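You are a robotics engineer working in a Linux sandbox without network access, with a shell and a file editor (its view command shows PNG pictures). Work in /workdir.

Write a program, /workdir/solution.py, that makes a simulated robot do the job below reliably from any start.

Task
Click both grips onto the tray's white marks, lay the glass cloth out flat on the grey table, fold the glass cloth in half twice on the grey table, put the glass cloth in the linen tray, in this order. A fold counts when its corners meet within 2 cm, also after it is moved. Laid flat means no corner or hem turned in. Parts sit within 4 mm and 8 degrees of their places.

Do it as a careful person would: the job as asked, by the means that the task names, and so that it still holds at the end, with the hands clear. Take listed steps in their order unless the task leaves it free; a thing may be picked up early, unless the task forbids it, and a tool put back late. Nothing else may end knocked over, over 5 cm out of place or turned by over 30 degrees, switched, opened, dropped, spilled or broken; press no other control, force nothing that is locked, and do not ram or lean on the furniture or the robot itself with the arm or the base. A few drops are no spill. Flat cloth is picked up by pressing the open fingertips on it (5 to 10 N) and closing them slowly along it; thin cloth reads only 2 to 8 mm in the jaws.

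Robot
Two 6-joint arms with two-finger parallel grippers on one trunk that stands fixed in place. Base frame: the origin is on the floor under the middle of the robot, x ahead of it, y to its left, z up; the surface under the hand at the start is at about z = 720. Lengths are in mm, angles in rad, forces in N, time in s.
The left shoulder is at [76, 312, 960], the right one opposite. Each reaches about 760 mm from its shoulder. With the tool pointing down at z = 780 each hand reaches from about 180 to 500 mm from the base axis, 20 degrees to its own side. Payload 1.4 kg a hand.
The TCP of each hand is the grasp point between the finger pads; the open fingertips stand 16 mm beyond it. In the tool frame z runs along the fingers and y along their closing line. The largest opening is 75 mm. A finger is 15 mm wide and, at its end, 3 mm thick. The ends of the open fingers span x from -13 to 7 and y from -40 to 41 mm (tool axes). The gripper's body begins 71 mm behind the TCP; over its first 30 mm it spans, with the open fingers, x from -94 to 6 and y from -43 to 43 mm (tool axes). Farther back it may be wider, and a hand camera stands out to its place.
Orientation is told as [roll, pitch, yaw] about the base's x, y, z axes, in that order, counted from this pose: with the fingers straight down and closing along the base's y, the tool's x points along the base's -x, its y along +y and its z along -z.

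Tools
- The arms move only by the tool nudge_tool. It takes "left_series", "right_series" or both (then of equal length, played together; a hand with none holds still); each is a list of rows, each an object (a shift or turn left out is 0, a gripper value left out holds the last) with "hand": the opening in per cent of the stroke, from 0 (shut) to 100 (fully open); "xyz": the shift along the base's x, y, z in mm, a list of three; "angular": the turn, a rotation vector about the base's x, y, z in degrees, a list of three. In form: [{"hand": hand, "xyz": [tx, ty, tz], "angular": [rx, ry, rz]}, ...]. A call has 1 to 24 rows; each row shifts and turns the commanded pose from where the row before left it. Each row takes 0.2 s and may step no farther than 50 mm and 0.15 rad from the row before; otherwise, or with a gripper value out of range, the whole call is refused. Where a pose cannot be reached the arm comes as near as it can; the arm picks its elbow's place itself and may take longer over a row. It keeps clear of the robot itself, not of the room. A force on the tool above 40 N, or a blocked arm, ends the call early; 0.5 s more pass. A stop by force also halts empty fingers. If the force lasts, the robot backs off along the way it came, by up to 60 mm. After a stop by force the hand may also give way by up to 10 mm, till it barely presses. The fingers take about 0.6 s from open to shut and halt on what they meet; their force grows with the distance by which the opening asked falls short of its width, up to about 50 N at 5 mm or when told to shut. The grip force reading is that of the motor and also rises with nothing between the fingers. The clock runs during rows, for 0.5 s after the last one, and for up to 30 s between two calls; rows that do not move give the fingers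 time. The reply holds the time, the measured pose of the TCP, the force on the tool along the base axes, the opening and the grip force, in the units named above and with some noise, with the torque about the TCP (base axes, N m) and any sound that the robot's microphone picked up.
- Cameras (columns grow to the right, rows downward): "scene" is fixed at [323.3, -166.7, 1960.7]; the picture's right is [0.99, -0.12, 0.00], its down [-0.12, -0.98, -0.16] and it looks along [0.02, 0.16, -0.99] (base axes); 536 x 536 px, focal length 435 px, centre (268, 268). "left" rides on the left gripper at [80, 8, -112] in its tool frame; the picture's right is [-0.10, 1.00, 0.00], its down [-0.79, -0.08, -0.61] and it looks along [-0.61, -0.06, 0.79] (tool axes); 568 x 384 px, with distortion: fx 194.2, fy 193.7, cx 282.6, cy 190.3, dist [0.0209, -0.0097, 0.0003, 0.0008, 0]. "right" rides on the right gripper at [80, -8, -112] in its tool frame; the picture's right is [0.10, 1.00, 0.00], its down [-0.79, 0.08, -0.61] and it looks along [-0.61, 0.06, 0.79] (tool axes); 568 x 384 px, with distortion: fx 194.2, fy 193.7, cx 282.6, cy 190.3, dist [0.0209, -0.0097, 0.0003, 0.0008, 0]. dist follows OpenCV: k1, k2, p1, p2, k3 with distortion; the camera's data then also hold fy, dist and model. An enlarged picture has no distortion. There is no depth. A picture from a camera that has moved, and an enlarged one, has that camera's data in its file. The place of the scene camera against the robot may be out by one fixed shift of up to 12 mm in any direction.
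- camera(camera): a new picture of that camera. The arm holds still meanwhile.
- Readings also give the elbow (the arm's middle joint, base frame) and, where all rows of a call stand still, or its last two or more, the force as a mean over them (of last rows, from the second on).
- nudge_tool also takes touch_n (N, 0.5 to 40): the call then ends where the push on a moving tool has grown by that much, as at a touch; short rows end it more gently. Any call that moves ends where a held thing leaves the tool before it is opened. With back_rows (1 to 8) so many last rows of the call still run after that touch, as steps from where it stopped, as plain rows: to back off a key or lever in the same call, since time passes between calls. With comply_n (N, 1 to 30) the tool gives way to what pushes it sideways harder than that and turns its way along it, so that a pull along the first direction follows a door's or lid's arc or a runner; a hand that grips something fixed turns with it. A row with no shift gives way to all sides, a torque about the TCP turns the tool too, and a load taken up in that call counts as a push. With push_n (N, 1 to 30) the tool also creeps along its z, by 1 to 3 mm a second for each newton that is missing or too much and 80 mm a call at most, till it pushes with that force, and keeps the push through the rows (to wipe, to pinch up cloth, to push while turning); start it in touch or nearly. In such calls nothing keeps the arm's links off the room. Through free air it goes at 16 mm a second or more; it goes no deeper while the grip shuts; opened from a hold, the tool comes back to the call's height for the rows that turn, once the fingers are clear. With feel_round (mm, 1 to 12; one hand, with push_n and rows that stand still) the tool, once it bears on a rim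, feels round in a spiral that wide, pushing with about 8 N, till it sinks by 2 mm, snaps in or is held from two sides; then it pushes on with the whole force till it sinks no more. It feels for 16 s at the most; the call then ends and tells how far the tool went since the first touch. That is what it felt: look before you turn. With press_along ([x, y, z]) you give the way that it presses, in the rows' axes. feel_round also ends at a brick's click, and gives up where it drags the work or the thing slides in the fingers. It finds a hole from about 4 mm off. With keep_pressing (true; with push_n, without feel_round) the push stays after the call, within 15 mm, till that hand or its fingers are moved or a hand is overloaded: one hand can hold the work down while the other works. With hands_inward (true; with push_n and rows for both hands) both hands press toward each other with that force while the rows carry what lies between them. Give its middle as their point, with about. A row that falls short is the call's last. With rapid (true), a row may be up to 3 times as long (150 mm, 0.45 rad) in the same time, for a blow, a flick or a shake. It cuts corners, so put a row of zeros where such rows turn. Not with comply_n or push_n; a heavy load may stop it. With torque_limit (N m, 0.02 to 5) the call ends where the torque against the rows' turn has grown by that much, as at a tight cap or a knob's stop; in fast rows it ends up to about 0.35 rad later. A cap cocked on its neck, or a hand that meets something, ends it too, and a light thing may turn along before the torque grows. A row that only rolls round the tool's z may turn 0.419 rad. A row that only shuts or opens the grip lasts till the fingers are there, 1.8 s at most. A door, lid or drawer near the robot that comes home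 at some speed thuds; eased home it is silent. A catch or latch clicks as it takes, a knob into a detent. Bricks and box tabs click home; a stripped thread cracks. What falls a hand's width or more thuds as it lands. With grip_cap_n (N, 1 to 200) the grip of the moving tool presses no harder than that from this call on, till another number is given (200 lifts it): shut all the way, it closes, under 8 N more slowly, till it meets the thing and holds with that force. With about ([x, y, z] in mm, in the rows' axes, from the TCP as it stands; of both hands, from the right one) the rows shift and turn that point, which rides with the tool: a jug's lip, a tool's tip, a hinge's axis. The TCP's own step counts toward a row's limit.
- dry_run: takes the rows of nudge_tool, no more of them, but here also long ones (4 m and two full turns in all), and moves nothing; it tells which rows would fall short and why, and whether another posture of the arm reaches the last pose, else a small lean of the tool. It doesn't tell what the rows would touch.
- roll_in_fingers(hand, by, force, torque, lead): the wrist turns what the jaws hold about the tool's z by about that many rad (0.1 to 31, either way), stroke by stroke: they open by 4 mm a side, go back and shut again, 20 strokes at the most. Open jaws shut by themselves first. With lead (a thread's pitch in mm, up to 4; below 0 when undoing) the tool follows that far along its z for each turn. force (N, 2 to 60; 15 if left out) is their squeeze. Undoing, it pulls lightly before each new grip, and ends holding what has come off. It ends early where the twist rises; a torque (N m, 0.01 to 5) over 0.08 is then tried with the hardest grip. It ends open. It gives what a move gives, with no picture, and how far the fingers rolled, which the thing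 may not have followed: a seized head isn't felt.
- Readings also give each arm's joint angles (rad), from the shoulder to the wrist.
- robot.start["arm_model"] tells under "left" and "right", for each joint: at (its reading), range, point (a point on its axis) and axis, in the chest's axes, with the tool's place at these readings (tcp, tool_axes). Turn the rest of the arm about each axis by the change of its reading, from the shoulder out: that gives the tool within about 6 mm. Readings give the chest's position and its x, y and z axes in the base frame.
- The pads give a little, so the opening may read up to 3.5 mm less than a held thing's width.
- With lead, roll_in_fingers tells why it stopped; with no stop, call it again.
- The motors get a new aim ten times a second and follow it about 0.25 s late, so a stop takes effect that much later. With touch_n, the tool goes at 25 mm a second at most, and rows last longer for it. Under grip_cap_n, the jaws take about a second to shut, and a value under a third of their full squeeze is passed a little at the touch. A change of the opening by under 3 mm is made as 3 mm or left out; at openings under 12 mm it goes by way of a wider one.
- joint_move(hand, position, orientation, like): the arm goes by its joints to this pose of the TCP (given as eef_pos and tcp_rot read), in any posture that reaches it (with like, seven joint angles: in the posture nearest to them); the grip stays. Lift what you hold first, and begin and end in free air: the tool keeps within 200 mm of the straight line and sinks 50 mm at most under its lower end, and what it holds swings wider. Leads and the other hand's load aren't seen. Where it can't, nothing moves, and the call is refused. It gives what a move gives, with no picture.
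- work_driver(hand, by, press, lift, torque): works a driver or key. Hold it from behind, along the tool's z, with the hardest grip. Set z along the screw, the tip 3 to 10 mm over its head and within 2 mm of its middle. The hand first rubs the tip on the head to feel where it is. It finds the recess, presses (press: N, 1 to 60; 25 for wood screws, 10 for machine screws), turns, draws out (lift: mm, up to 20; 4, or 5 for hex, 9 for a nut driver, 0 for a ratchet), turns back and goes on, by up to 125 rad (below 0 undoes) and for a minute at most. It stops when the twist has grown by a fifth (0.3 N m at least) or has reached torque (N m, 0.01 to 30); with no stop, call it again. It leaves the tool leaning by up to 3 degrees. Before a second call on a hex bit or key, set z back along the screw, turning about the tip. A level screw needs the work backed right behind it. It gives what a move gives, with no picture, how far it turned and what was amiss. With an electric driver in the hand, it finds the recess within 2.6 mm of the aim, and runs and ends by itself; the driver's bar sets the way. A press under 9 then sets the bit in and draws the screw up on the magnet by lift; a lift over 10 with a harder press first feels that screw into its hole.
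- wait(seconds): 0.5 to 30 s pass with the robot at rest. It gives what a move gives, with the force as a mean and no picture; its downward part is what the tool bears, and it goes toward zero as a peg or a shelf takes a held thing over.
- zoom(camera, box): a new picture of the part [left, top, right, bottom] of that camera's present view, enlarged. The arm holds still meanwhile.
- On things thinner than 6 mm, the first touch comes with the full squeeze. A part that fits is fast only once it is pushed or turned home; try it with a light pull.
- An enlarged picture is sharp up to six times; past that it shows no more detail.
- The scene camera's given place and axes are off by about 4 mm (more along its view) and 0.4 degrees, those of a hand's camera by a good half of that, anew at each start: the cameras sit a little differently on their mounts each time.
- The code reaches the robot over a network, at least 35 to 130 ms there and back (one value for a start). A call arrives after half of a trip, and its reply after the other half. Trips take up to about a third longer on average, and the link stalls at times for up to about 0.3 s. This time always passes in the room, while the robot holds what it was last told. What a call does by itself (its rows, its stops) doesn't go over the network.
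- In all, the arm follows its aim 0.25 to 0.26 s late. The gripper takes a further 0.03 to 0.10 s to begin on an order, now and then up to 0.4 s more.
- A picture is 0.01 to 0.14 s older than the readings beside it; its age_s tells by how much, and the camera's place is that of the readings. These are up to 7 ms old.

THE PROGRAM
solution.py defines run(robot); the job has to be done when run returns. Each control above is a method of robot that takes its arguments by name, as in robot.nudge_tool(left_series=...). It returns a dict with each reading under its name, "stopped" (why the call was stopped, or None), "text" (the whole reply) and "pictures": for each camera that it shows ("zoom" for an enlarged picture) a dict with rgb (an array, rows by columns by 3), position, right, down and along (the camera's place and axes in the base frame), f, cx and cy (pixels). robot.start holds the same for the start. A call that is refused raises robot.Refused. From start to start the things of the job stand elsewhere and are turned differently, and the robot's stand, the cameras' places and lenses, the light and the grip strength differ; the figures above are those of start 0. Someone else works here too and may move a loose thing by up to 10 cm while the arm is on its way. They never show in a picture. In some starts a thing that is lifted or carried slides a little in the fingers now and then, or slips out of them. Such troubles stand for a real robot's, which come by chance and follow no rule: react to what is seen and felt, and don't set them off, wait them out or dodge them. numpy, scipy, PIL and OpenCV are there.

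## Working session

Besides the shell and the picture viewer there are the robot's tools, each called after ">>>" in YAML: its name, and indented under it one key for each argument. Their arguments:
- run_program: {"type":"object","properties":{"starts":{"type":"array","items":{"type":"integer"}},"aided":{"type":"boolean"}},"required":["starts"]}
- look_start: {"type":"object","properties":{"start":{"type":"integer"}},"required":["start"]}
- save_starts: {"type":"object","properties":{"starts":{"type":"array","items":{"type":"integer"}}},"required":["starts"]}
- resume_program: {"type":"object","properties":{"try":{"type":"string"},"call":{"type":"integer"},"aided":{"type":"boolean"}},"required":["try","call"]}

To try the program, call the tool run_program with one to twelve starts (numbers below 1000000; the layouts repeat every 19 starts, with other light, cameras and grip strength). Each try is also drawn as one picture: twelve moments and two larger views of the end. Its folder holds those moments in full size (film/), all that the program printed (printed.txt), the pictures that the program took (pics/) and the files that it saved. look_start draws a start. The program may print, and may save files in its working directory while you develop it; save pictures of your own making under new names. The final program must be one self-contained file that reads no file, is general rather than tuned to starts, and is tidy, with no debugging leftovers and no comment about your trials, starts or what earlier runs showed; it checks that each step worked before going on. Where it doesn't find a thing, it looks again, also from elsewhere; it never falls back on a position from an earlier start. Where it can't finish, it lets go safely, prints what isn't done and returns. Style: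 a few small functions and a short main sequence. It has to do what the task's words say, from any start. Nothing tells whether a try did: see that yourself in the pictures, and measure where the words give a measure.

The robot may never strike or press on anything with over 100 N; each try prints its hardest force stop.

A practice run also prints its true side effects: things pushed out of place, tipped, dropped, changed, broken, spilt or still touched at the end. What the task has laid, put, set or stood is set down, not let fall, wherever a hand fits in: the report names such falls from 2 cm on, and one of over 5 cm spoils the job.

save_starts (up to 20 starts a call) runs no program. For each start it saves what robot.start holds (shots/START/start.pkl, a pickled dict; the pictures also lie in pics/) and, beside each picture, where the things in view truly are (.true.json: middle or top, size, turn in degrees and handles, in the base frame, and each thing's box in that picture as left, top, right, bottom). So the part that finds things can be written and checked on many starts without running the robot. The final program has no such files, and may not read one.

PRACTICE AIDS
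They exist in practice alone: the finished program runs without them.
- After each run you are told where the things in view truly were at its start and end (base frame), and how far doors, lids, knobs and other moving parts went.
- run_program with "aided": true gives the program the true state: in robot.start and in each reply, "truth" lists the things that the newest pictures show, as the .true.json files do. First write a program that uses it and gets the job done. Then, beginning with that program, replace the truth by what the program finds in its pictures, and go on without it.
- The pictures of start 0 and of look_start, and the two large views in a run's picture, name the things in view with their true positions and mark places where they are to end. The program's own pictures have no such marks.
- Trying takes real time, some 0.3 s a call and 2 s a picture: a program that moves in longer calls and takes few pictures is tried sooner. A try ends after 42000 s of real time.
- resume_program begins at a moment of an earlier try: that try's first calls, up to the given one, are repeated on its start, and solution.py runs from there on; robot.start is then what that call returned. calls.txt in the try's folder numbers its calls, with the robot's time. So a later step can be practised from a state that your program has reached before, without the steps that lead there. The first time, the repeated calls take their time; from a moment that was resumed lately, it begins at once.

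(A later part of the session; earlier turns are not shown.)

View /workdir/m.png

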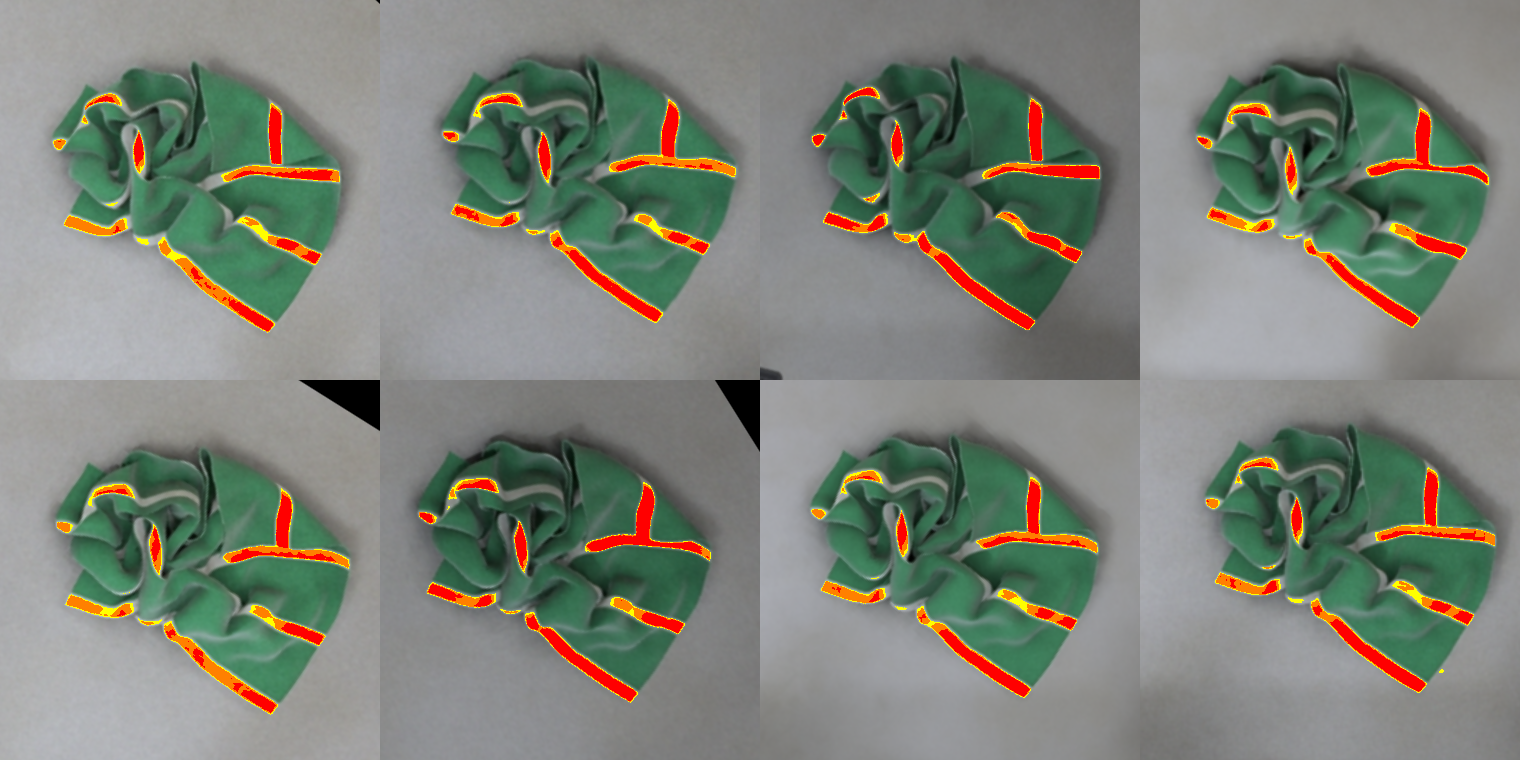

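```bash
cd /workdir && ls -la . src dev runs && cat mk.sh
```

```text
.:
total 5580
drwxr-xr-x  9 agent agent    4096 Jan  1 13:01 .
drwxr-xr-x 22 root  root     4096 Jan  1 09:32 ..
drwxr-xr-x  2 agent agent    4096 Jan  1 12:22 __pycache__
drwxr-xr-x  2 agent agent    4096 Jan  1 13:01 dev
-rw-r--r--  1 agent agent    1778 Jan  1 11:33 kin_test.py
-rw-r--r--  1 agent agent 1156529 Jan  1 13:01 m.png
-rw-r--r--  1 agent agent 4478181 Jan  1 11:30 m1.png
-rwxr-xr-x  1 agent agent     108 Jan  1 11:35 mk.sh
-rw-r--r--  1 agent agent     640 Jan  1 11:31 mont.py
drwxr-xr-x  2 agent agent    4096 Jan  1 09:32 pics
drwxr-xr-x 24 agent agent    4096 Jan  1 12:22 runs
drwxr-xr-x 21 agent agent    4096 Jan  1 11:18 shots
-rw-r--r--  1 agent agent   19805 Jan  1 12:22 solution.py
drwxr-xr-x  2 agent agent    4096 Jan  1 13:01 src
drwxr-xr-x  3 agent agent    4096 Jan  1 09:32 start0

dev:
total 84
drwxr-xr-x 2 agent agent 4096 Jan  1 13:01 .
drwxr-xr-x 9 agent agent 4096 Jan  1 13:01 ..
-rw-r--r-- 1 agent agent 4854 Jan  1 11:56 act.py
-rw-r--r-- 1 agent agent 1141 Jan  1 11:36 e1.py
-rw-r--r-- 1 agent agent 1937 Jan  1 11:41 e2.py
-rw-r--r-- 1 agent agent 2172 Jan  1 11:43 e3.py
-rw-r--r-- 1 agent agent  716 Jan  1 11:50 e4.py
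-rw-r--r-- 1 agent agent 1271 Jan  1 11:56 e5.py
-rw-r--r-- 1 agent agent 1600 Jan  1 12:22 e6.py
-rw-r--r-- 1 agent agent 2872 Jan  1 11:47 fitcal.py
-rw-r--r-- 1 agent agent 3309 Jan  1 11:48 fitcal2.py
-rw-r--r-- 1 agent agent 7831 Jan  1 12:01 lib.py
-rw-r--r-- 1 agent agent  935 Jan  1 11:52 t1.py
-rw-r--r-- 1 agent agent 1015 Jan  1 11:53 t2.py
-rw-r--r-- 1 agent agent 1297 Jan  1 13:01 t3.py
-rw-r--r-- 1 agent agent  362 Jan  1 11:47 v1.py
-rw-r--r-- 1 agent agent 1007 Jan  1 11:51 v2.py
-rw-r--r-- 1 agent agent 5520 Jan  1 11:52 vis.py

runs:
total 96
drwxr-xr-x 24 agent agent 4096 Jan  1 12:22 .
drwxr-xr-x  9 agent agent 4096 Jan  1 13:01 ..
drwxr-xr-x  4 agent agent 4096 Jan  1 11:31 002_start0
drwxr-xr-x  4 agent agent 4096 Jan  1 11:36 003_start0
drwxr-xr-x  4 agent agent 4096 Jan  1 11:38 004_start0
drwxr-xr-x  4 agent agent 4096 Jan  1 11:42 005_start0
drwxr-xr-x  4 agent agent 4096 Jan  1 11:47 006_start0
drwxr-xr-x  4 agent agent 4096 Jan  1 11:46 006_start17
drwxr-xr-x  4 agent agent 4096 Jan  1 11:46 006_start9
drwxr-xr-x  4 agent agent 4096 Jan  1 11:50 007_start1
drwxr-xr-x  4 agent agent 4096 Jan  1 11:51 007_start12
drwxr-xr-x  4 agent agent 4096 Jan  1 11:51 007_start13
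drwxr-xr-x  4 agent agent 4096 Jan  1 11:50 007_start17
drwxr-xr-x  4 agent agent 4096 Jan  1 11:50 007_start18
drwxr-xr-x  4 agent agent 4096 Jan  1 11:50 007_start3
drwxr-xr-x  4 agent agent 4096 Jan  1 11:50 007_start4
drwxr-xr-x  4 agent agent 4096 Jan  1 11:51 007_start5
drwxr-xr-x  4 agent agent 4096 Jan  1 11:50 007_start7
drwxr-xr-x  4 agent agent 4096 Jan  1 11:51 007_start9
drwxr-xr-x  4 agent agent 4096 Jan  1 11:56 008_start0
drwxr-xr-x  4 agent agent 4096 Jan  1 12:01 009_start0
drwxr-xr-x  4 agent agent 4096 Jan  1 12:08 010_start0
drwxr-xr-x  4 agent agent 4096 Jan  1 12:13 011_start0
drwxr-xr-x  4 agent agent 4096 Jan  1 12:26 012_start0

src:
total 32
drwxr-xr-x 2 agent agent  4096 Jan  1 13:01 .
drwxr-xr-x 9 agent agent  4096 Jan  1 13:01 ..
-rw-r--r-- 1 agent agent  1954 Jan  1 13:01 0_dev.py
-rw-r--r-- 1 agent agent 11022 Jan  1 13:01 1_core.py
-rw-r--r-- 1 agent agent  4642 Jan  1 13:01 2_vision.py
#!/bin/bash
cat "$@" > /workdir/solution.py; python3 -m py_compile /workdir/solution.py && echo built; date
```

```bash
cd /workdir && cat src/0_dev.py src/1_core.py src/2_vision.py
```

```text
# DEV-BEGIN
import pickle, time
def notes(reply):
    extra = [l for l in reply["text"].split("\n") if not l.startswith(("t:", "left_", "right_", "chest", "left joints allow", "right joints allow"))]
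    if extra: print("   note:", reply["t"], [e[:150] for e in extra])

COUNT = [0]
def save(name, image):
    COUNT[0] += 1
    cv2.imwrite(f"d{COUNT[0]:03d}_{name}.png", np.clip(image[:, :, ::-1], 0, 255).astype(np.uint8))

def show_fit(rig, hand, view, points, change, after, fitted, seen):
    e = rig.error(hand, rig.joints(hand)); sd = np.sqrt(np.diag(after))
    print(f"   locate#{COUNT[0] + 1}", hand, "chg", change[:3], np.degrees(change[3:]), "err", e[:3], np.degrees(e[3:]), "sd", sd[:3], np.degrees(sd[3:]), "fit", fitted, "/", seen)
    im = view.image.copy()
    for q in view.pixels(points)[::3]:
        if 0 <= q[0] < im.shape[1] - 1 and 0 <= q[1] < im.shape[0] - 1: im[int(q[1] + 0.5), int(q[0] + 0.5)] = (255, 0, 0)
    save("loc_" + hand, im)

def show(rig, tag, hands=HANDS):
    for h in hands:
        print(f"{tag} t={rig.now['t']} {h}", rig.pose(h).pos, "lag", rig.read(h).pos - rig.aim[h].pos, np.degrees(turn_between(rig.aim[h].rot, rig.read(h).rot)), "F", np.array(rig.now[h + "_contact_force"]), "w", rig.width(h))

def true_things(rig, name):
    return [x for x in (getattr(rig, "truth", None) or []) if x["name"] == name]

def true_corners(rig):
    for t in true_things(rig, "glass cloth"):
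        c = np.array(t["own_corners"])
        print("   TRUE cloth", c.astype(int).tolist(), t["lies_open"], t["top_z"], "01,12,23,30,02,13:", np.array([norm(c[i] - c[j]) for i, j in ((0, 1), (1, 2), (2, 3), (3, 0), (0, 2), (1, 3))]), {k: v for k, v in t.items() if k not in ("name", "centre", "corners", "own_corners", "top_z", "lies_open")})
        return c

def dump(rig):
    print("STATE", repr(dict(state=rig.calibration.state.round(5).tolist(), mount={h: m.round(2).tolist() for h, m in rig.mount.items()})))
# DEV-END

"""Click two grips onto a tray, spread a glass cloth, fold it twice and lay it in the tray.

All places are in the frame of the scene camera's picture. The hand cameras are matched against what
that picture shows, and a running estimate of the arms' joint errors turns such places into commands.
"""
import copy
from collections import namedtuple

import cv2
import numpy as np
from scipy import ndimage
from scipy.spatial import cKDTree
from scipy.spatial.transform import Rotation

np.set_printoptions(precision=1, suppress=True, linewidth=170)  # DEV
HANDS = ("left", "right")
UP = np.array([0.0, 0.0, 1.0])
TOOL_DOWN = np.diag([-1.0, 1.0, -1.0])
TABLE = 720.0
TIP = 16.5  # from the TCP down to where the fingertips touch
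STROKE = 75.0
JOINT_STIFFNESS = np.array([80.0, 80.0, 80.0, 10.0, 10.0, 10.0])  # N m per rad

Pose = namedtuple("Pose", "pos rot")
norm = np.linalg.norm


class Trouble(Exception):
    """A step did not go as planned."""


# ---------------------------------------------------------------- geometry

def unit(vector):
    return np.asarray(vector, float) / (norm(vector) + 1e-12)


def turn(rotation_vector):
    return cv2.Rodrigues(np.asarray(rotation_vector, float))[0]


def turn_between(start, end):
    return Rotation.from_matrix(end @ start.T).as_rotvec()


def heading(degrees):
    return np.array([np.cos(np.radians(degrees)), np.sin(np.radians(degrees)), 0.0])


def bearing(vector):
    return np.degrees(np.arctan2(vector[1], vector[0]))


def wrap(degrees, period=360.0):
    return (degrees + period / 2) % period - period / 2


def at(place, z):
    return np.array([place[0], place[1], z], float)


def facing(degrees, lean=0.0):
    """The tool with its camera behind it and its fingers leaning toward a bearing; it closes across that."""
    return turn(np.radians(degrees) * UP) @ turn([0.0, -np.radians(lean), 0.0]) @ TOOL_DOWN


# ---------------------------------------------------------------- the robot

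class Arm:
    """Kinematics of one arm."""

    def __init__(self, model, chest):
        self.real = [i for i, axis in enumerate(model["axis"]) if norm(axis) > 0.5]
        self.home = np.array(model["at"])[self.real]
        self.low, self.high = np.array(model["range"])[self.real].T
        self.points = np.array(model["point"])[self.real] + chest
        self.axes = np.array([unit(model["axis"][i]) for i in self.real])
        self.tool = Pose(np.array(model["tcp"]) + chest, np.array(model["tool_axes"]).T)

    def forward(self, joints):
        """The tool's pose, and its shift and turn per rad of each joint."""
        rot, shift, points, axes = np.eye(3), np.zeros(3), [], []
        for axis, point, angle in zip(self.axes, self.points, joints - self.home):
            points.append(rot @ point + shift)
            axes.append(rot @ axis)
            step = turn(axis * angle)
            shift, rot = shift + rot @ (point - step @ point), rot @ step
        pose = Pose(rot @ self.tool.pos + shift, rot @ self.tool.rot)
        return pose, np.vstack([np.cross(axes, pose.pos - np.array(points)).T, np.array(axes).T])

    def solve(self, pose, margin=0.0):
        """The joint angles that come nearest to a pose, and whether they reach it."""
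        room = margin * np.array([1, 1, 5, 1, 1, 1])
        scale = np.repeat([1.0, 200.0], 3)
        joints = self.home.copy()
        for _ in range(25):
            now, slopes = self.forward(joints)
            miss, slopes = scale * np.r_[pose.pos - now.pos, turn_between(now.rot, pose.rot)], scale[:, None] * slopes
            if norm(miss) < 0.3:
                return joints, True
            step = np.linalg.solve(slopes.T @ slopes + 30 * np.eye(6), slopes.T @ miss)
            joints = np.clip(joints + step * min(1.0, 0.5 / np.abs(step).max()), self.low + room, self.high - room)
        return joints, False


class Calibration:
    """A Kalman filter for both arms' joint errors and the scene camera's shift."""

    FIRST = np.radians([0.7, 0.7, 1.0, 2.5, 2.0, 2.5])
    DRIFT = np.radians([0.25, 0.25, 0.35, 0.9, 0.6, 0.6])

    def __init__(self):
        self.state = np.zeros(15)
        self.spread = np.diag(np.r_[self.FIRST, self.FIRST, 9.0, 9.0, 1.5] ** 2)
        self.posture = {}

    @staticmethod
    def effect(hand, slopes):
        blocks = [slopes * (hand == other) for other in HANDS]
        return np.hstack(blocks + [np.eye(6, 3)])

    def error(self, hand, slopes):
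        return self.effect(hand, slopes) @ self.state

    def doubt(self, hand, joints, slopes):
        """The covariance of the error at a new posture."""
        share = min(1.0, 0.1 + norm(joints - self.posture.get(hand, joints)))
        self.posture[hand] = joints
        own = np.arange(6) + 6 * HANDS.index(hand)
        self.spread[own, own] += share * self.DRIFT ** 2
        effect = self.effect(hand, slopes)
        return effect @ self.spread @ effect.T

    def learn(self, hand, slopes, change, before, after):
        gain = self.spread @ self.effect(hand, slopes).T @ np.linalg.inv(before)
        self.state += gain @ change
        self.spread -= gain @ (before - after) @ gain.T


class Rig:
    """The robot with its commanded poses, its latest readings and its calibration."""

    def __init__(self, robot):
        self.robot, self.now = robot, robot.start
        if "left_eef_pos" not in self.now:  # DEV
            self.now = robot.wait(seconds=0.5)  # DEV
        if "scene" not in robot.start["pictures"]:  # DEV
            robot.start["pictures"]["scene"] = robot.camera(camera="scene")["pictures"]["scene"]  # DEV
        self.scene = View(robot.start["pictures"]["scene"])
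        self.arms = {h: Arm(robot.start["arm_model"][h], np.array(self.now["chest position"])) for h in HANDS}
        self.aim = {h: self.read(h) for h in HANDS}
        self.calibration = Calibration()
        self.mount = {h: np.zeros(3) for h in HANDS}

    def read(self, hand):
        rot = Rotation.from_euler("xyz", self.now[hand + "_tcp_rot"]).as_matrix() @ TOOL_DOWN
        return Pose(np.array(self.now[hand + "_eef_pos"]), rot)

    def joints(self, hand):
        return np.array(self.now[hand + "_joint angles"])[self.arms[hand].real]

    def width(self, hand):
        return self.now[hand + "_grip_width"]

    def error(self, hand, joints):
        return self.calibration.error(hand, self.arms[hand].forward(joints)[1])

    def pose(self, hand):
        """Where the tool truly is, as far as is known."""
        read, error = self.read(hand), self.error(hand, self.joints(hand))
        return Pose(read.pos + error[:3], turn(error[3:]) @ read.rot)

    def command(self, hand, pose, load=None):
        """The command that brings the tool truly to a pose, also where a load (N) acts on its fingertips."""
        arm = self.arms[hand]
        error = self.error(hand, arm.solve(pose)[0])
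        aim = Pose(pose.pos - error[:3], turn(-error[3:]) @ pose.rot)
        if load is None:
            return aim
        slopes = arm.forward(arm.solve(aim)[0])[1]
        torques = slopes.T @ np.r_[load, np.cross(-TIP * UP, load)] / 1000
        give = slopes @ (torques / JOINT_STIFFNESS)
        return Pose(aim.pos - give[:3], turn(-give[3:]) @ aim.rot)

    def reaches(self, hand, pose, margin=0.06):
        return self.arms[hand].solve(self.command(hand, pose), margin)[1]

    def play(self, rows, **options):
        """Send rows; tells why they were stopped, if they were."""
        for first in range(0, len(next(iter(rows.values()))), 24):
            self.now = self.robot.nudge_tool(**{h + "_series": r[first:first + 24] for h, r in rows.items()}, **options)
            notes(self.now)  # DEV
            if self.now["stopped"] or "out of reach" in self.now["text"]:
                self.aim.update({h: self.read(h) for h in rows})
                return self.now["stopped"] or "out of reach"
        return None

    def steer(self, paths, step=30.0, **options):
        """Play paths of commanded poses, at most step mm a row."""
        rows = {h: [] for h in paths}
        for goals in zip(*paths.values()):
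            legs = {h: (goal.pos - self.aim[h].pos, turn_between(self.aim[h].rot, goal.rot)) for h, goal in zip(paths, goals)}
            count = int(max(max(norm(shift) / step, norm(spin) / min(0.14, 0.006 * step)) for shift, spin in legs.values())) + 1
            for hand, (shift, spin) in legs.items():
                rows[hand] += [{"xyz": (shift / count).tolist(), "angular": np.degrees(spin / count).tolist()}] * count
            self.aim.update(zip(paths, goals))
        return self.play(rows, **options)

    def move(self, paths, step=30.0, load=None, **options):
        """Move hands together through true poses: one pose or a list of them for each."""
        paths = {h: [path] if isinstance(path, Pose) else path for h, path in paths.items()}
        return self.steer({h: [self.command(h, pose, load) for pose in path] for h, path in paths.items()}, step, **options)

    def jaws(self, hands, *openings, **options):
        return self.play({h: [{"hand": 100 * mm / STROKE} for mm in openings] for h in hands}, **options)

    def look(self, centre, half):
        """An enlarged scene picture of a square on the table."""
        corners = self.scene.pixels([at(centre, TABLE) + 1.2 * half * heading(angle) for angle in range(0, 360, 30)])
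        size = self.scene.image.shape[0]
        span = int(min(np.ptp(corners, axis=0).max(), size))
        left, top = np.clip(corners.mean(0) - span / 2, 0, size - span).astype(int).tolist()
        reply = self.robot.zoom(camera="scene", box=[left, top, left + span, top + span])
        self.truth = reply.get("truth")  # DEV
        return View(reply["pictures"]["zoom"])

    def glance(self, hand):
        """A picture of a hand's camera, placed where that camera truly is."""
        reply = self.robot.camera(camera=hand)
        self.truth = reply.get("truth")  # DEV
        view, read = View(reply["pictures"][hand]), self.read(hand)
        view.centre = view.centre + read.rot @ self.mount[hand]
        return view.moved(read.pos, self.error(hand, self.joints(hand)))

    def locate(self, hand, outline, colour, blur=1.0):
        """Correct the calibration by matching a hand's picture to a known outline; tells how much of it fitted."""
        view, pose, joints = self.glance(hand), self.pose(hand), self.joints(hand)
        places, normals = borders(colour(view.image))
        clear = clear_of_fingers(view, pose, self.width(hand), places)
        slopes = self.arms[hand].forward(joints)[1]
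        before = self.calibration.doubt(hand, joints, slopes)
        points, inward = outline(view)
        change, after, fitted = align(places[clear], normals[clear], lambda change: drawn(view.moved(pose.pos, change), points, inward), before, blur)
        self.calibration.learn(hand, slopes, change, before, after)
        show_fit(self, hand, view.moved(pose.pos, change), points, change, after, fitted, clear.sum())  # DEV
        return fitted


# ---------------------------------------------------------------- pictures

class View:
    """A picture, freed of distortion and colour cast, with its camera."""

    def __init__(self, picture):
        self.centre = np.array(picture["position"], float)
        self.axes = np.array([picture["right"], picture["down"], picture["along"]], float).T
        self.focal = np.array([picture["f"], picture.get("fy", picture["f"])])
        self.middle = np.array([picture["cx"], picture["cy"]]) - 0.5
        rgb = picture["rgb"]
        if "dist" in picture:
            lens = np.array([[self.focal[0], 0, self.middle[0]], [0, self.focal[1], self.middle[1]], [0, 0, 1]])
            rgb = cv2.undistort(rgb, lens, np.array(picture["dist"], float))
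        image = cv2.GaussianBlur(rgb.astype(np.float32), (0, 0), 0.7)
        some = image.reshape(-1, 3)[::5]
        grey = some[(np.ptp(some, axis=1) < 0.22 * some.max(1)) & (some.max(1) > 70)]
        cast = np.median(grey / grey.mean(1, keepdims=True), axis=0) if len(grey) > 200 else np.ones(3)
        self.image = (image / cast).astype(np.float32)

    def moved(self, pivot, change):
        """The same picture with its camera shifted, and turned about a pivot."""
        view, spin = copy.copy(self), turn(change[3:])
        view.centre, view.axes = pivot + change[:3] + spin @ (self.centre - pivot), spin @ self.axes
        return view

    def pixels(self, points):
        local = (np.asarray(points, float) - self.centre) @ self.axes
        return local[..., :2] / np.maximum(local[..., 2:], 1.0) * self.focal + self.middle

    def chart(self, low, size, z):
        """The level z as seen from straight above; indices are x and y in mm from low."""
        x, y = np.mgrid[:size[0], :size[1]]
        where = self.pixels(np.dstack([x + low[0], y + low[1], np.full(x.shape, z)])).astype(np.float32)
        return cv2.remap(self.image, where[..., 0], where[..., 1], cv2.INTER_LINEAR)


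def greenness(image):
    return (image[..., 1] - image[..., 0]) / (image[..., 1] + image[..., 0] + 20) - 0.09


def yellowness(image):
    red, green, blue = np.moveaxis(image, -1, 0)
    return np.minimum((green - blue) / (green + blue + 20) - 0.16, 0.09 - np.abs(red - 1.1 * green) / (red + green + 20))


def biggest(mask):
    labels, count = ndimage.label(mask)
    return labels == 1 + np.argmax(np.bincount(labels.ravel())[1:]) if count else mask


def borders(score):
    """Where a score changes sign: places as (column, row), and unit normals that point uphill."""
    inside = score > 0
    rows, cols = np.nonzero(inside & ~ndimage.binary_erosion(inside, border_value=1))
    slopes = np.gradient(cv2.GaussianBlur(np.tanh(12 * score), (0, 0), 1.5))
    normals = np.c_[slopes[1][rows, cols], slopes[0][rows, cols]]
    normals /= norm(normals, axis=1, keepdims=True) + 1e-9
    return np.c_[cols, rows] - 0.45 * normals, normals


def clear_of_fingers(view, pose, width, places):
    """Which places of a hand's picture are neither at its margin nor at the gripper."""
    tip = view.pixels(pose.pos + TIP * pose.rot[:, 2])
    across, below = (places - tip).T
    inside = (places > 5).all(1) & (places < np.array(view.image.shape[1::-1]) - 6).all(1)
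    return inside & ((below < -8) | (np.abs(across) > 0.72 * width + 20 + 1.05 * below))


def drawn(view, points, inward):
    """An outline that lies level, as a view shows it."""
    places = view.pixels(points)
    along = view.pixels(points + np.cross(UP, inward)) - places
    normals = np.c_[-along[:, 1], along[:, 0]]
    return places, normals / (norm(normals, axis=1, keepdims=True) + 1e-9)


def align(places, normals, draw, prior, blur=1.0):
    """Fit draw(change) -> (places, normals) to seen borders: the change, its covariance, the number that fit."""
    root = np.linalg.cholesky(prior)
    guess = np.zeros(len(root))
    for gate in (40, 28, 20, 14, 10, 7, 5, 4, 3, 2.5, 2, 2):
        model, front = draw(root @ guess)
        weight = 2.0 * gate + 4
        far, near = cKDTree(np.c_[model, weight * front]).query(np.c_[places, weight * normals])
        miss = ((places - model[near]) * front[near]).sum(1)
        trust = (far < 1.5 * gate + 4) / (1 + (2.5 * miss / gate) ** 2) ** 2 / (blur * (1.0 + gate)) ** 2
        slopes = np.array([((draw(root @ guess + 0.01 * way)[0] - model)[near] * front[near]).sum(1) * 100 for way in root.T])
        certainty = (slopes * trust) @ slopes.T + np.eye(len(root))
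        guess += np.linalg.solve(certainty, (slopes * trust) @ miss - guess)
    return root @ guess, root @ np.linalg.solve(certainty, root.T), int(((np.abs(miss) < 1.5) & (far < 7)).sum())
```

```bash
cd /workdir && cat dev/vis.py dev/act.py dev/t3.py dev/v2.py dev/e6.py; cat shots/0/pics/*scene*.true.json | head -120
```

```text
from scipy.spatial import cKDTree, ConvexHull


def heading(degrees):
    return np.array([np.cos(np.radians(degrees)), np.sin(np.radians(degrees)), 0.0])


def bearing(vector):
    return np.degrees(np.arctan2(vector[1], vector[0]))


class View:
    """A picture, freed of distortion and colour cast, with its camera."""

    def __init__(self, pic):
        self.centre = np.array(pic["position"], float)
        self.axes = np.array([pic["right"], pic["down"], pic["along"]], float).T
        self.focal = np.array([pic["f"], pic.get("fy", pic["f"])])
        self.middle = np.array([pic["cx"], pic["cy"]]) - 0.5
        rgb = pic["rgb"]
        if "dist" in pic:
            lens = np.array([[self.focal[0], 0, self.middle[0]], [0, self.focal[1], self.middle[1]], [0, 0, 1]])
            rgb = cv2.undistort(rgb, lens, np.array(pic["dist"], float))
        image = cv2.GaussianBlur(rgb.astype(np.float32), (0, 0), 0.7)
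        some = image.reshape(-1, 3)[::5]
        grey = some[(np.ptp(some, axis=1) < 0.22 * some.max(1)) & (some.max(1) > 70)]
        cast = np.median(grey / grey.mean(1, keepdims=True), axis=0) if len(grey) > 200 else np.ones(3)
        self.image = (image / cast).astype(np.float32)

    def pixels(self, points):
        local = (np.asarray(points, float) - self.centre) @ self.axes
        return local[..., :2] / np.maximum(local[..., 2:], 1.0) * self.focal + self.middle

    def points(self, pixels, z):
        flat = (np.asarray(pixels, float) - self.middle) / self.focal
        rays = np.concatenate([flat, np.ones_like(flat[..., :1])], -1) @ self.axes.T
        return self.centre + rays * (z - self.centre[2]) / np.minimum(rays[..., 2:], -1e-3)

    def chart(self, low, high, z):
        """The picture as seen from straight above, indexed by x and y in mm from low."""
        x, y = np.mgrid[low[0]:high[0], low[1]:high[1]]
        at = self.pixels(np.dstack([x, y, np.full(x.shape, z)])).astype(np.float32)
        return cv2.remap(self.image, at[..., 0], at[..., 1], cv2.INTER_LINEAR)


def greenness(image):
    return (image[..., 1] - image[..., 0]) / (image[..., 1] + image[..., 0] + 20) - 0.09


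def yellowness(image):
    red, green, blue = np.moveaxis(image, -1, 0)
    return np.minimum((green - blue) / (green + blue + 20) - 0.16, 0.12 - np.abs(red - 1.1 * green) / (red + green + 20))


def borders(score):
    """Where a score changes sign: (column, row) places and unit normals that point uphill."""
    inside = (score > 0).astype(np.uint8)
    rows, cols = np.nonzero(inside > cv2.erode(inside, cv2.getStructuringElement(cv2.MORPH_CROSS, (3, 3))))
    soft = cv2.GaussianBlur(np.tanh(score * 12), (0, 0), 1.5)
    normals = np.c_[np.gradient(soft, axis=1)[rows, cols], np.gradient(soft, axis=0)[rows, cols]]
    normals /= norm(normals, axis=1, keepdims=True) + 1e-9
    return np.c_[cols, rows] - 0.5 * normals, normals


def align(places, normals, draw, spread, gates=(45, 30, 22, 16, 12, 9, 6, 4, 3, 2.5, 2, 2)):
    """Fit the parameters of draw(parameters) -> (places, normals) to seen borders; spread is their prior."""
    spread = np.asarray(spread, float)
    guess = np.zeros(len(spread))
    for gate in gates:
        model, facing = draw(guess)
        weight = 2.0 * gate + 4
        far, near = cKDTree(np.c_[model, weight * facing]).query(np.c_[places, weight * normals])
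        facing = facing[near]
        miss = ((places - model[near]) * facing).sum(1)
        trust = (far < 1.5 * gate + 4) / (1 + (2.5 * miss / gate) ** 2) ** 2
        slopes = np.array([((draw(guess + 0.01 * step)[0] - model)[near] * facing).sum(1) * 100 for step in np.diag(spread)]).T
        weighted = slopes.T * trust / (2.0 + gate) ** 2
        guess = guess + spread * np.linalg.solve(weighted @ slopes + np.eye(len(spread)), weighted @ miss - guess / spread)
    return guess, int(((np.abs(miss) < 1.5) & (far < 7)).sum()), weighted @ slopes


def drawn(view, points, inward):
    places = view.pixels(points)
    along = view.pixels(points + np.cross(UP, inward)) - places
    normals = np.c_[-along[:, 1], along[:, 0]]
    return places, normals / (norm(normals, axis=1, keepdims=True) + 1e-9)


def rim_outline(length=330.0, width=250.0, radius=20.0):
    """Points round a rounded rectangle, with inward normals."""
    points, inward = [], []
    for quarter, (sx, sy) in enumerate(((1, 1), (-1, 1), (-1, -1), (1, -1))):
        hub = np.array([sx * (length / 2 - radius), sy * (width / 2 - radius), 0])
        for angle in np.arange(0, 90, 6) + 90 * quarter:
            points.append(hub + radius * heading(angle))
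            inward.append(-heading(angle))
        for run in np.arange(0, (width if quarter % 2 else length) - 2 * radius, 2.0):
            points.append(hub + radius * heading(90 * quarter + 90) + run * heading(90 * quarter + 180))
            inward.append(-heading(90 * quarter + 90))
    return np.array(points), np.array(inward)


RIM = rim_outline()


def tray_outline(view, centre, yaw):
    """The tray's silhouette: the rim where the wall is seen from within, else the wall's foot."""
    spin = turn(np.radians(yaw) * UP)
    points, inward = RIM[0] @ spin.T + [centre[0], centre[1], 0], RIM[1] @ spin.T
    points[:, 2] = np.where(((view.centre - points) * inward).sum(1) > 0, TABLE + 39, TABLE + 2)
    return points, inward


def biggest(mask):
    count, labels, stats, _ = cv2.connectedComponentsWithStats(mask.astype(np.uint8))
    return labels == 1 + np.argmax(stats[1:, 4]) if count > 1 else np.zeros(mask.shape, bool)

import copy
STIFFNESS = np.array([80.0, 80.0, 80.0, 10.0, 10.0, 10.0])
TIP = 16.5


def lean_at(b, lean):
    return attitude(b, lean, b)


def moved(view, pivot, change):
    view = copy.copy(view)
    spin = turn(change[3:])
    view.centre, view.axes = pivot + change[:3] + spin @ (view.centre - pivot), spin @ view.axes
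    return view


class Rig2(Rig):
    def __init__(self, robot):
        super().__init__(robot)
        self.error = {h: np.zeros(6) for h in HANDS}
        self.shift = np.zeros(3)

    def look(self, centre, half):
        view = View(self.zoom(centre, half))
        view.centre += self.shift
        return view

    def park(self, hands=HANDS):
        poses = {"left": ([170, 520, 960], attitude(30)), "right": ([130, -80, 1010], attitude(75, 25, 75))}
        self.follow({h: [(np.r_[self.aim[h][0][:2], max(self.aim[h][0][2], 850)], self.aim[h][1])] for h in hands}, step=45)
        self.follow({h: [poses[h]] for h in hands}, step=48)

    def command(self, h, pos, rot):
        return np.asarray(pos, float) - self.error[h][:3], turn(-self.error[h][3:]) @ rot

    def put(self, poses, **opts):
        return self.follow({h: [self.command(h, *p)] for h, p in poses.items()}, **opts)

    def locate(self, h, model, score, tag=""):
        view = View(self.robot.camera(camera=h)["pictures"][h])
        pivot = self.pos(h)
        places, normals = borders(score(view.image))
        tip = view.pixels(pivot + self.rot(h) @ [0, 0, 16])
        below = places[:, 1] - tip[1]
        keep = (below < -8) | (np.abs(places[:, 0] - tip[0]) > 0.72 * self.width(h) + 20 + 1.05 * below)
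        keep &= (places > 3).all(1) & (places < [564, 380]).all(1)
        start = self.error[h]
        change, count, info = align(places[keep], normals[keep], lambda p: drawn(moved(view, pivot, start + p), *model), [9, 9, 7, 0.05, 0.05, 0.05])
        self.error[h] = start + change
        print("   locate", tag, h, "err", self.error[h][:3], np.degrees(self.error[h][3:]), "fit", count, "of", keep.sum(), "sd", np.sqrt(np.diag(np.linalg.inv(info / 8 + np.eye(6))))[:3] * [9, 9, 7])
        im = np.clip(view.image[:, :, ::-1], 0, 255).astype(np.uint8).copy()
        for q in drawn(moved(view, pivot, self.error[h]), *model)[0][::3]:
            if 0 <= q[0] < 567 and 0 <= q[1] < 383: im[int(q[1] + 0.5), int(q[0] + 0.5)] = (0, 0, 255)
        self.count = getattr(self, "count", 0) + 1
        cv2.imwrite(f"loc{self.count:02d}_{h}.png", im)

    def pressed(self, h, pos, rot, force):
        """The command under which the tool bears on a surface at this pose with that force."""
        arm = self.arm[h]
        joints = arm.solve(pos, rot, 0.0)
        tcp, _, points, axes = arm.forward(joints)
        torque = np.cross(axes, tcp - TIP * UP - points) @ (force * UP) / 1000
        return arm.forward(joints - torque / STIFFNESS)[:2]


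def cloth_model(g, centre=(430, -150, 720), half=380, z=722.0):
    view = g.look(centre, half)
    low = np.array(centre[:2], int) - half
    chart = view.chart(low, low + 2 * half, z)
    places, normals = borders(greenness(chart))
    return np.c_[places[:, ::-1] + low, np.full(len(places), z)], np.c_[normals[:, ::-1], np.zeros(len(places))]


def pinch(g, spec, model, opening=24, force=8, radius=None, steps=4):
    hands = list(spec)
    at = lambda z: {h: ([p[0], p[1], TABLE + TIP + z], R) for h, (p, R) in spec.items()}
    g.put(at(80), step=48)
    g.grip(hands, opening)
    for z in (45, 14):
        g.put(at(z))
        for h in hands:
            near = norm(model[0][:, :2] - spec[h][0][:2], axis=1) < (radius or 1e9)
            g.locate(h, (model[0][near], model[1][near]), greenness, f"z{z}")
    g.put(at(4), step=6); g.show("over", hands)
    g.follow({h: [g.pressed(h, *g.command(h, *p), force)] for h, p in at(0).items()}, step=6); g.show("press", hands)
    for h in hands:
        print("   tip true", g.pos(h) + g.error[h][:3] - at(0)[h][0])
        g.robot.camera(camera=h)
    g.nudge({h: [{"hand": v / 0.75} for v in np.r_[np.linspace(opening, 12, steps + 1)[1:], 0]] for h in hands}); g.show("closed", hands)
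    g.put(at(30), step=12); g.show("lift", hands)


def truth_shift(g):
    tr = [x for x in g.robot.start["truth"] if x["name"] == "linen tray"][0]
    v = g.look(tr["centre"], 230)
    c, yaw = np.array(tr["centre"][:2]), tr["yaw"] + 90
    p = align(*borders(yellowness(v.image)), lambda p: drawn(v, *tray_outline(v, c + p[:2], yaw + p[2])), [30, 30, 10])[0]
    g.shift = -np.r_[p[:2], 0]
    print("shift", g.shift)


def corners(g):
    t = g.cloth()
    c = np.array(t["own_corners"])
    print("   cloth", c.tolist(), t["lies_open"], t["top_z"], "sides", np.array([norm(c[i] - c[(i + 1) % 4]) for i in range(4)]), {k: v for k, v in t.items() if k not in ("name", "centre", "corners", "own_corners", "top_z", "lies_open")})
    return c
import pickle,json,glob
exec(open('src/1_core.py').read()+open('src/2_vision.py').read())
def loadpic(p):
    d=json.load(open(p[:-4]+'.json')); d['rgb']=cv2.imread(p)[:,:,::-1].copy(); return d
def cloth_masks(chart):
    green=biggest(ndimage.binary_dilation(greenness(chart)>0,iterations=10))&(greenness(chart)>0)
    gap=ndimage.distance_transform_edt(~green)
    light=chart.mean(2)
    bare=((gap>22)&(np.ptp(chart,axis=2)<0.15*light)&(light>0.6*np.median(light[(gap>22)&(gap<60)]))).astype(np.float32)
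    ground=cv2.GaussianBlur(light*bare,(0,0),25)/np.maximum(cv2.GaussianBlur(bare,(0,0),25),1e-6)
    return green,gap,light,ground
if __name__=='__main__':
    ims=[]
    for i in (1,3,4,5,9,12,13,17):
        D=pickle.load(open(f'runs/007_start{i}/pics.pkl','rb'))
        c=[x for x in D['start']['truth'] if x['name']=='glass cloth'][0]['centre']
        ch=View(D['work']).chart((c[0]-220,c[1]-200),(380,380),722)
        green,gap,light,ground=cloth_masks(ch)
        r=light/np.maximum(ground,1)
        im=ch.copy()
        w=(~green)&(gap<20)
        im[w&(r>1.08)]=(255,255,0); im[w&(r>1.16)]=(255,128,0); im[w&(r>1.25)]=(255,0,0)
        ims.append(np.clip(im[::-1,::-1,::-1],0,255).astype(np.uint8))
    cv2.imwrite('m.png',np.vstack([np.hstack(ims[:4]),np.hstack(ims[4:])]))
import sys,pickle,glob
sys.path.insert(0,'dev')
from lib import *
def topview(pic,x0,x1,y0,y1,z=720,s=1.0):
    # rows: x descending (far at top); cols: y descending (left at left)
    X,Y=np.meshgrid(np.arange(x1,x0,-s),np.arange(y1,y0,-s),indexing='ij')
    u=project(pic,np.dstack([X,Y,np.full_like(X,z)])).astype(np.float32)
    return cv2.remap(pic['rgb'],u[...,0]-0.5,u[...,1]-0.5,cv2.INTER_LINEAR)
if __name__=='__main__':
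    ims=[]
    for i in (1,3,4,5,7,9,12,13,17,18):
        D=pickle.load(open(f'runs/007_start{i}/pics.pkl','rb'))
        im=topview(D['full'],0,1150,-700,650,s=3.5)[:,:,::-1].copy()
        t=[x for x in D['start']['truth'] if x['name']=='grey table'][0]['top']
        for sx in (-1,1):
            for sy in (-1,1):
                cv2.circle(im,(int((650-t[1]-sy*475)/3.5),int((1150-t[0]-sx*390)/3.5)),2,(0,0,255),-1)
        cv2.putText(im,str(i),(5,25),0,0.9,(0,0,255),2)
        ims.append(im)
    cv2.imwrite('m.png',np.vstack([np.hstack(ims[i:i+5]) for i in (0,5)]))

def rolled(R, deg):
    axis = np.cross(R[:, 1], UP)
    return turn(np.radians(deg) * unit(axis)) @ R

def trial(g, h, p, R, opening, steps, force, tag=""):
    at = lambda z: ([p[0], p[1], TABLE + TIP + z], R)
    g.nudge({h: [{"hand": opening / 0.75}]})
    g.put({h: at(30)}, step=48)
    g.put({h: at(5)}, step=15)
    g.follow({h: [g.pressed(h, *g.command(h, *at(0)), force)]}, step=8)
    f = g.force(h); r0 = np.degrees(g.last[h + "_tcp_rot"]); p0 = g.pos(h)
    t0 = g.last["t"]
    g.nudge({h: [{"hand": v / 0.75} for v in steps]})
    w = g.width(h); t1 = g.last["t"]; r1 = np.degrees(g.last[h + "_tcp_rot"]); p1 = g.pos(h)
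    g.put({h: at(20)}, step=15)
    print("trial", tag, p, opening, steps, force, "F", f, "w", w, g.width(h), "dt", round(t1 - t0, 1), r0, r1, p0, p1)
    g.robot.camera(camera=h)
    g.put({h: at(2)}, step=15)
    g.nudge({h: [{"hand": opening / 0.75}]})
    g.put({h: at(40)}, step=25)

def run(robot):
    g = Rig2(robot)
    h = "right"
    g.shift = np.array([-0.9, 3.6, 0])
    g.go(h, [380, -300, 850], attitude(0), step=48)
    trial(g, h, [380, -310], rolled(attitude(0), 2), 36, [0], 10, "2")
    trial(g, h, [380, -230], rolled(attitude(0), 0), 36, [30, 24, 18, 12, 0], 16, "0")
    trial(g, h, [380, -150], rolled(attitude(0), 4), 36, [30, 24, 18, 12, 0], 16, "4")
    trial(g, h, [460, -270], rolled(attitude(0), 2), 22, [12, 0], 12, "2")
    trial(g, h, [460, -190], rolled(attitude(0), 3), 28, [20, 12, 0], 12, "3")
    trial(g, h, [460, -110], rolled(attitude(0), 1), 28, [0], 16, "1")
    g.park([h])
    g.look([430, -160, 720], 350); corners(g)
{"time_s": 0.0, "things": [{"name": "linen tray", "centre": [442.0, 261.0, 740.0], "size": [250.0, 330.0, 40.0], "yaw": -90.0, "tilt": 0, "foot_top_z": [720.0, 760.0], "box": [232, 143, 353, 238]}, {"name": "tray grip", "centre": [393.0, 281.0, 736.0], "size": [80.0, 14.0, 22.0], "yaw": -90.0, "tilt": 0, "foot_top_z": [725.0, 747.0], "box": [270, 173, 278, 201]}, {"name": "tray grip", "centre": [492.0, 241.0, 736.0], "size": [80.0, 14.0, 22.0], "yaw": -90.0, "tilt": 0, "foot_top_z": [725.0, 747.0], "box": [305, 182, 313, 210]}, {"name": "glass cloth", "centre": [489.0, -268.0, 738.0], "corners": [[434.0, -154.0, 721.0], [325.0, -360.0, 722.0], [486.0, -425.0, 748.0], [576.0, -178.0, 721.0]], "top_z": 784.0, "own_corners": [[434.0, -154.0, 721.0], [576.0, -178.0, 721.0], [482.0, -300.0, 743.0], [325.0, -360.0, 722.0]], "lies_open":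 0.3, "box": [278, 325, 371, 433]}, {"name": "grey table", "top": [597.0, -61.0, 720.0], "size": [950.0, 780.0], "yaw": -90.0}, {"name": "linen tray", "top": [442.0, 261.0, 725.0], "size": [322.0, 242.0], "yaw": 0.0}]}
```

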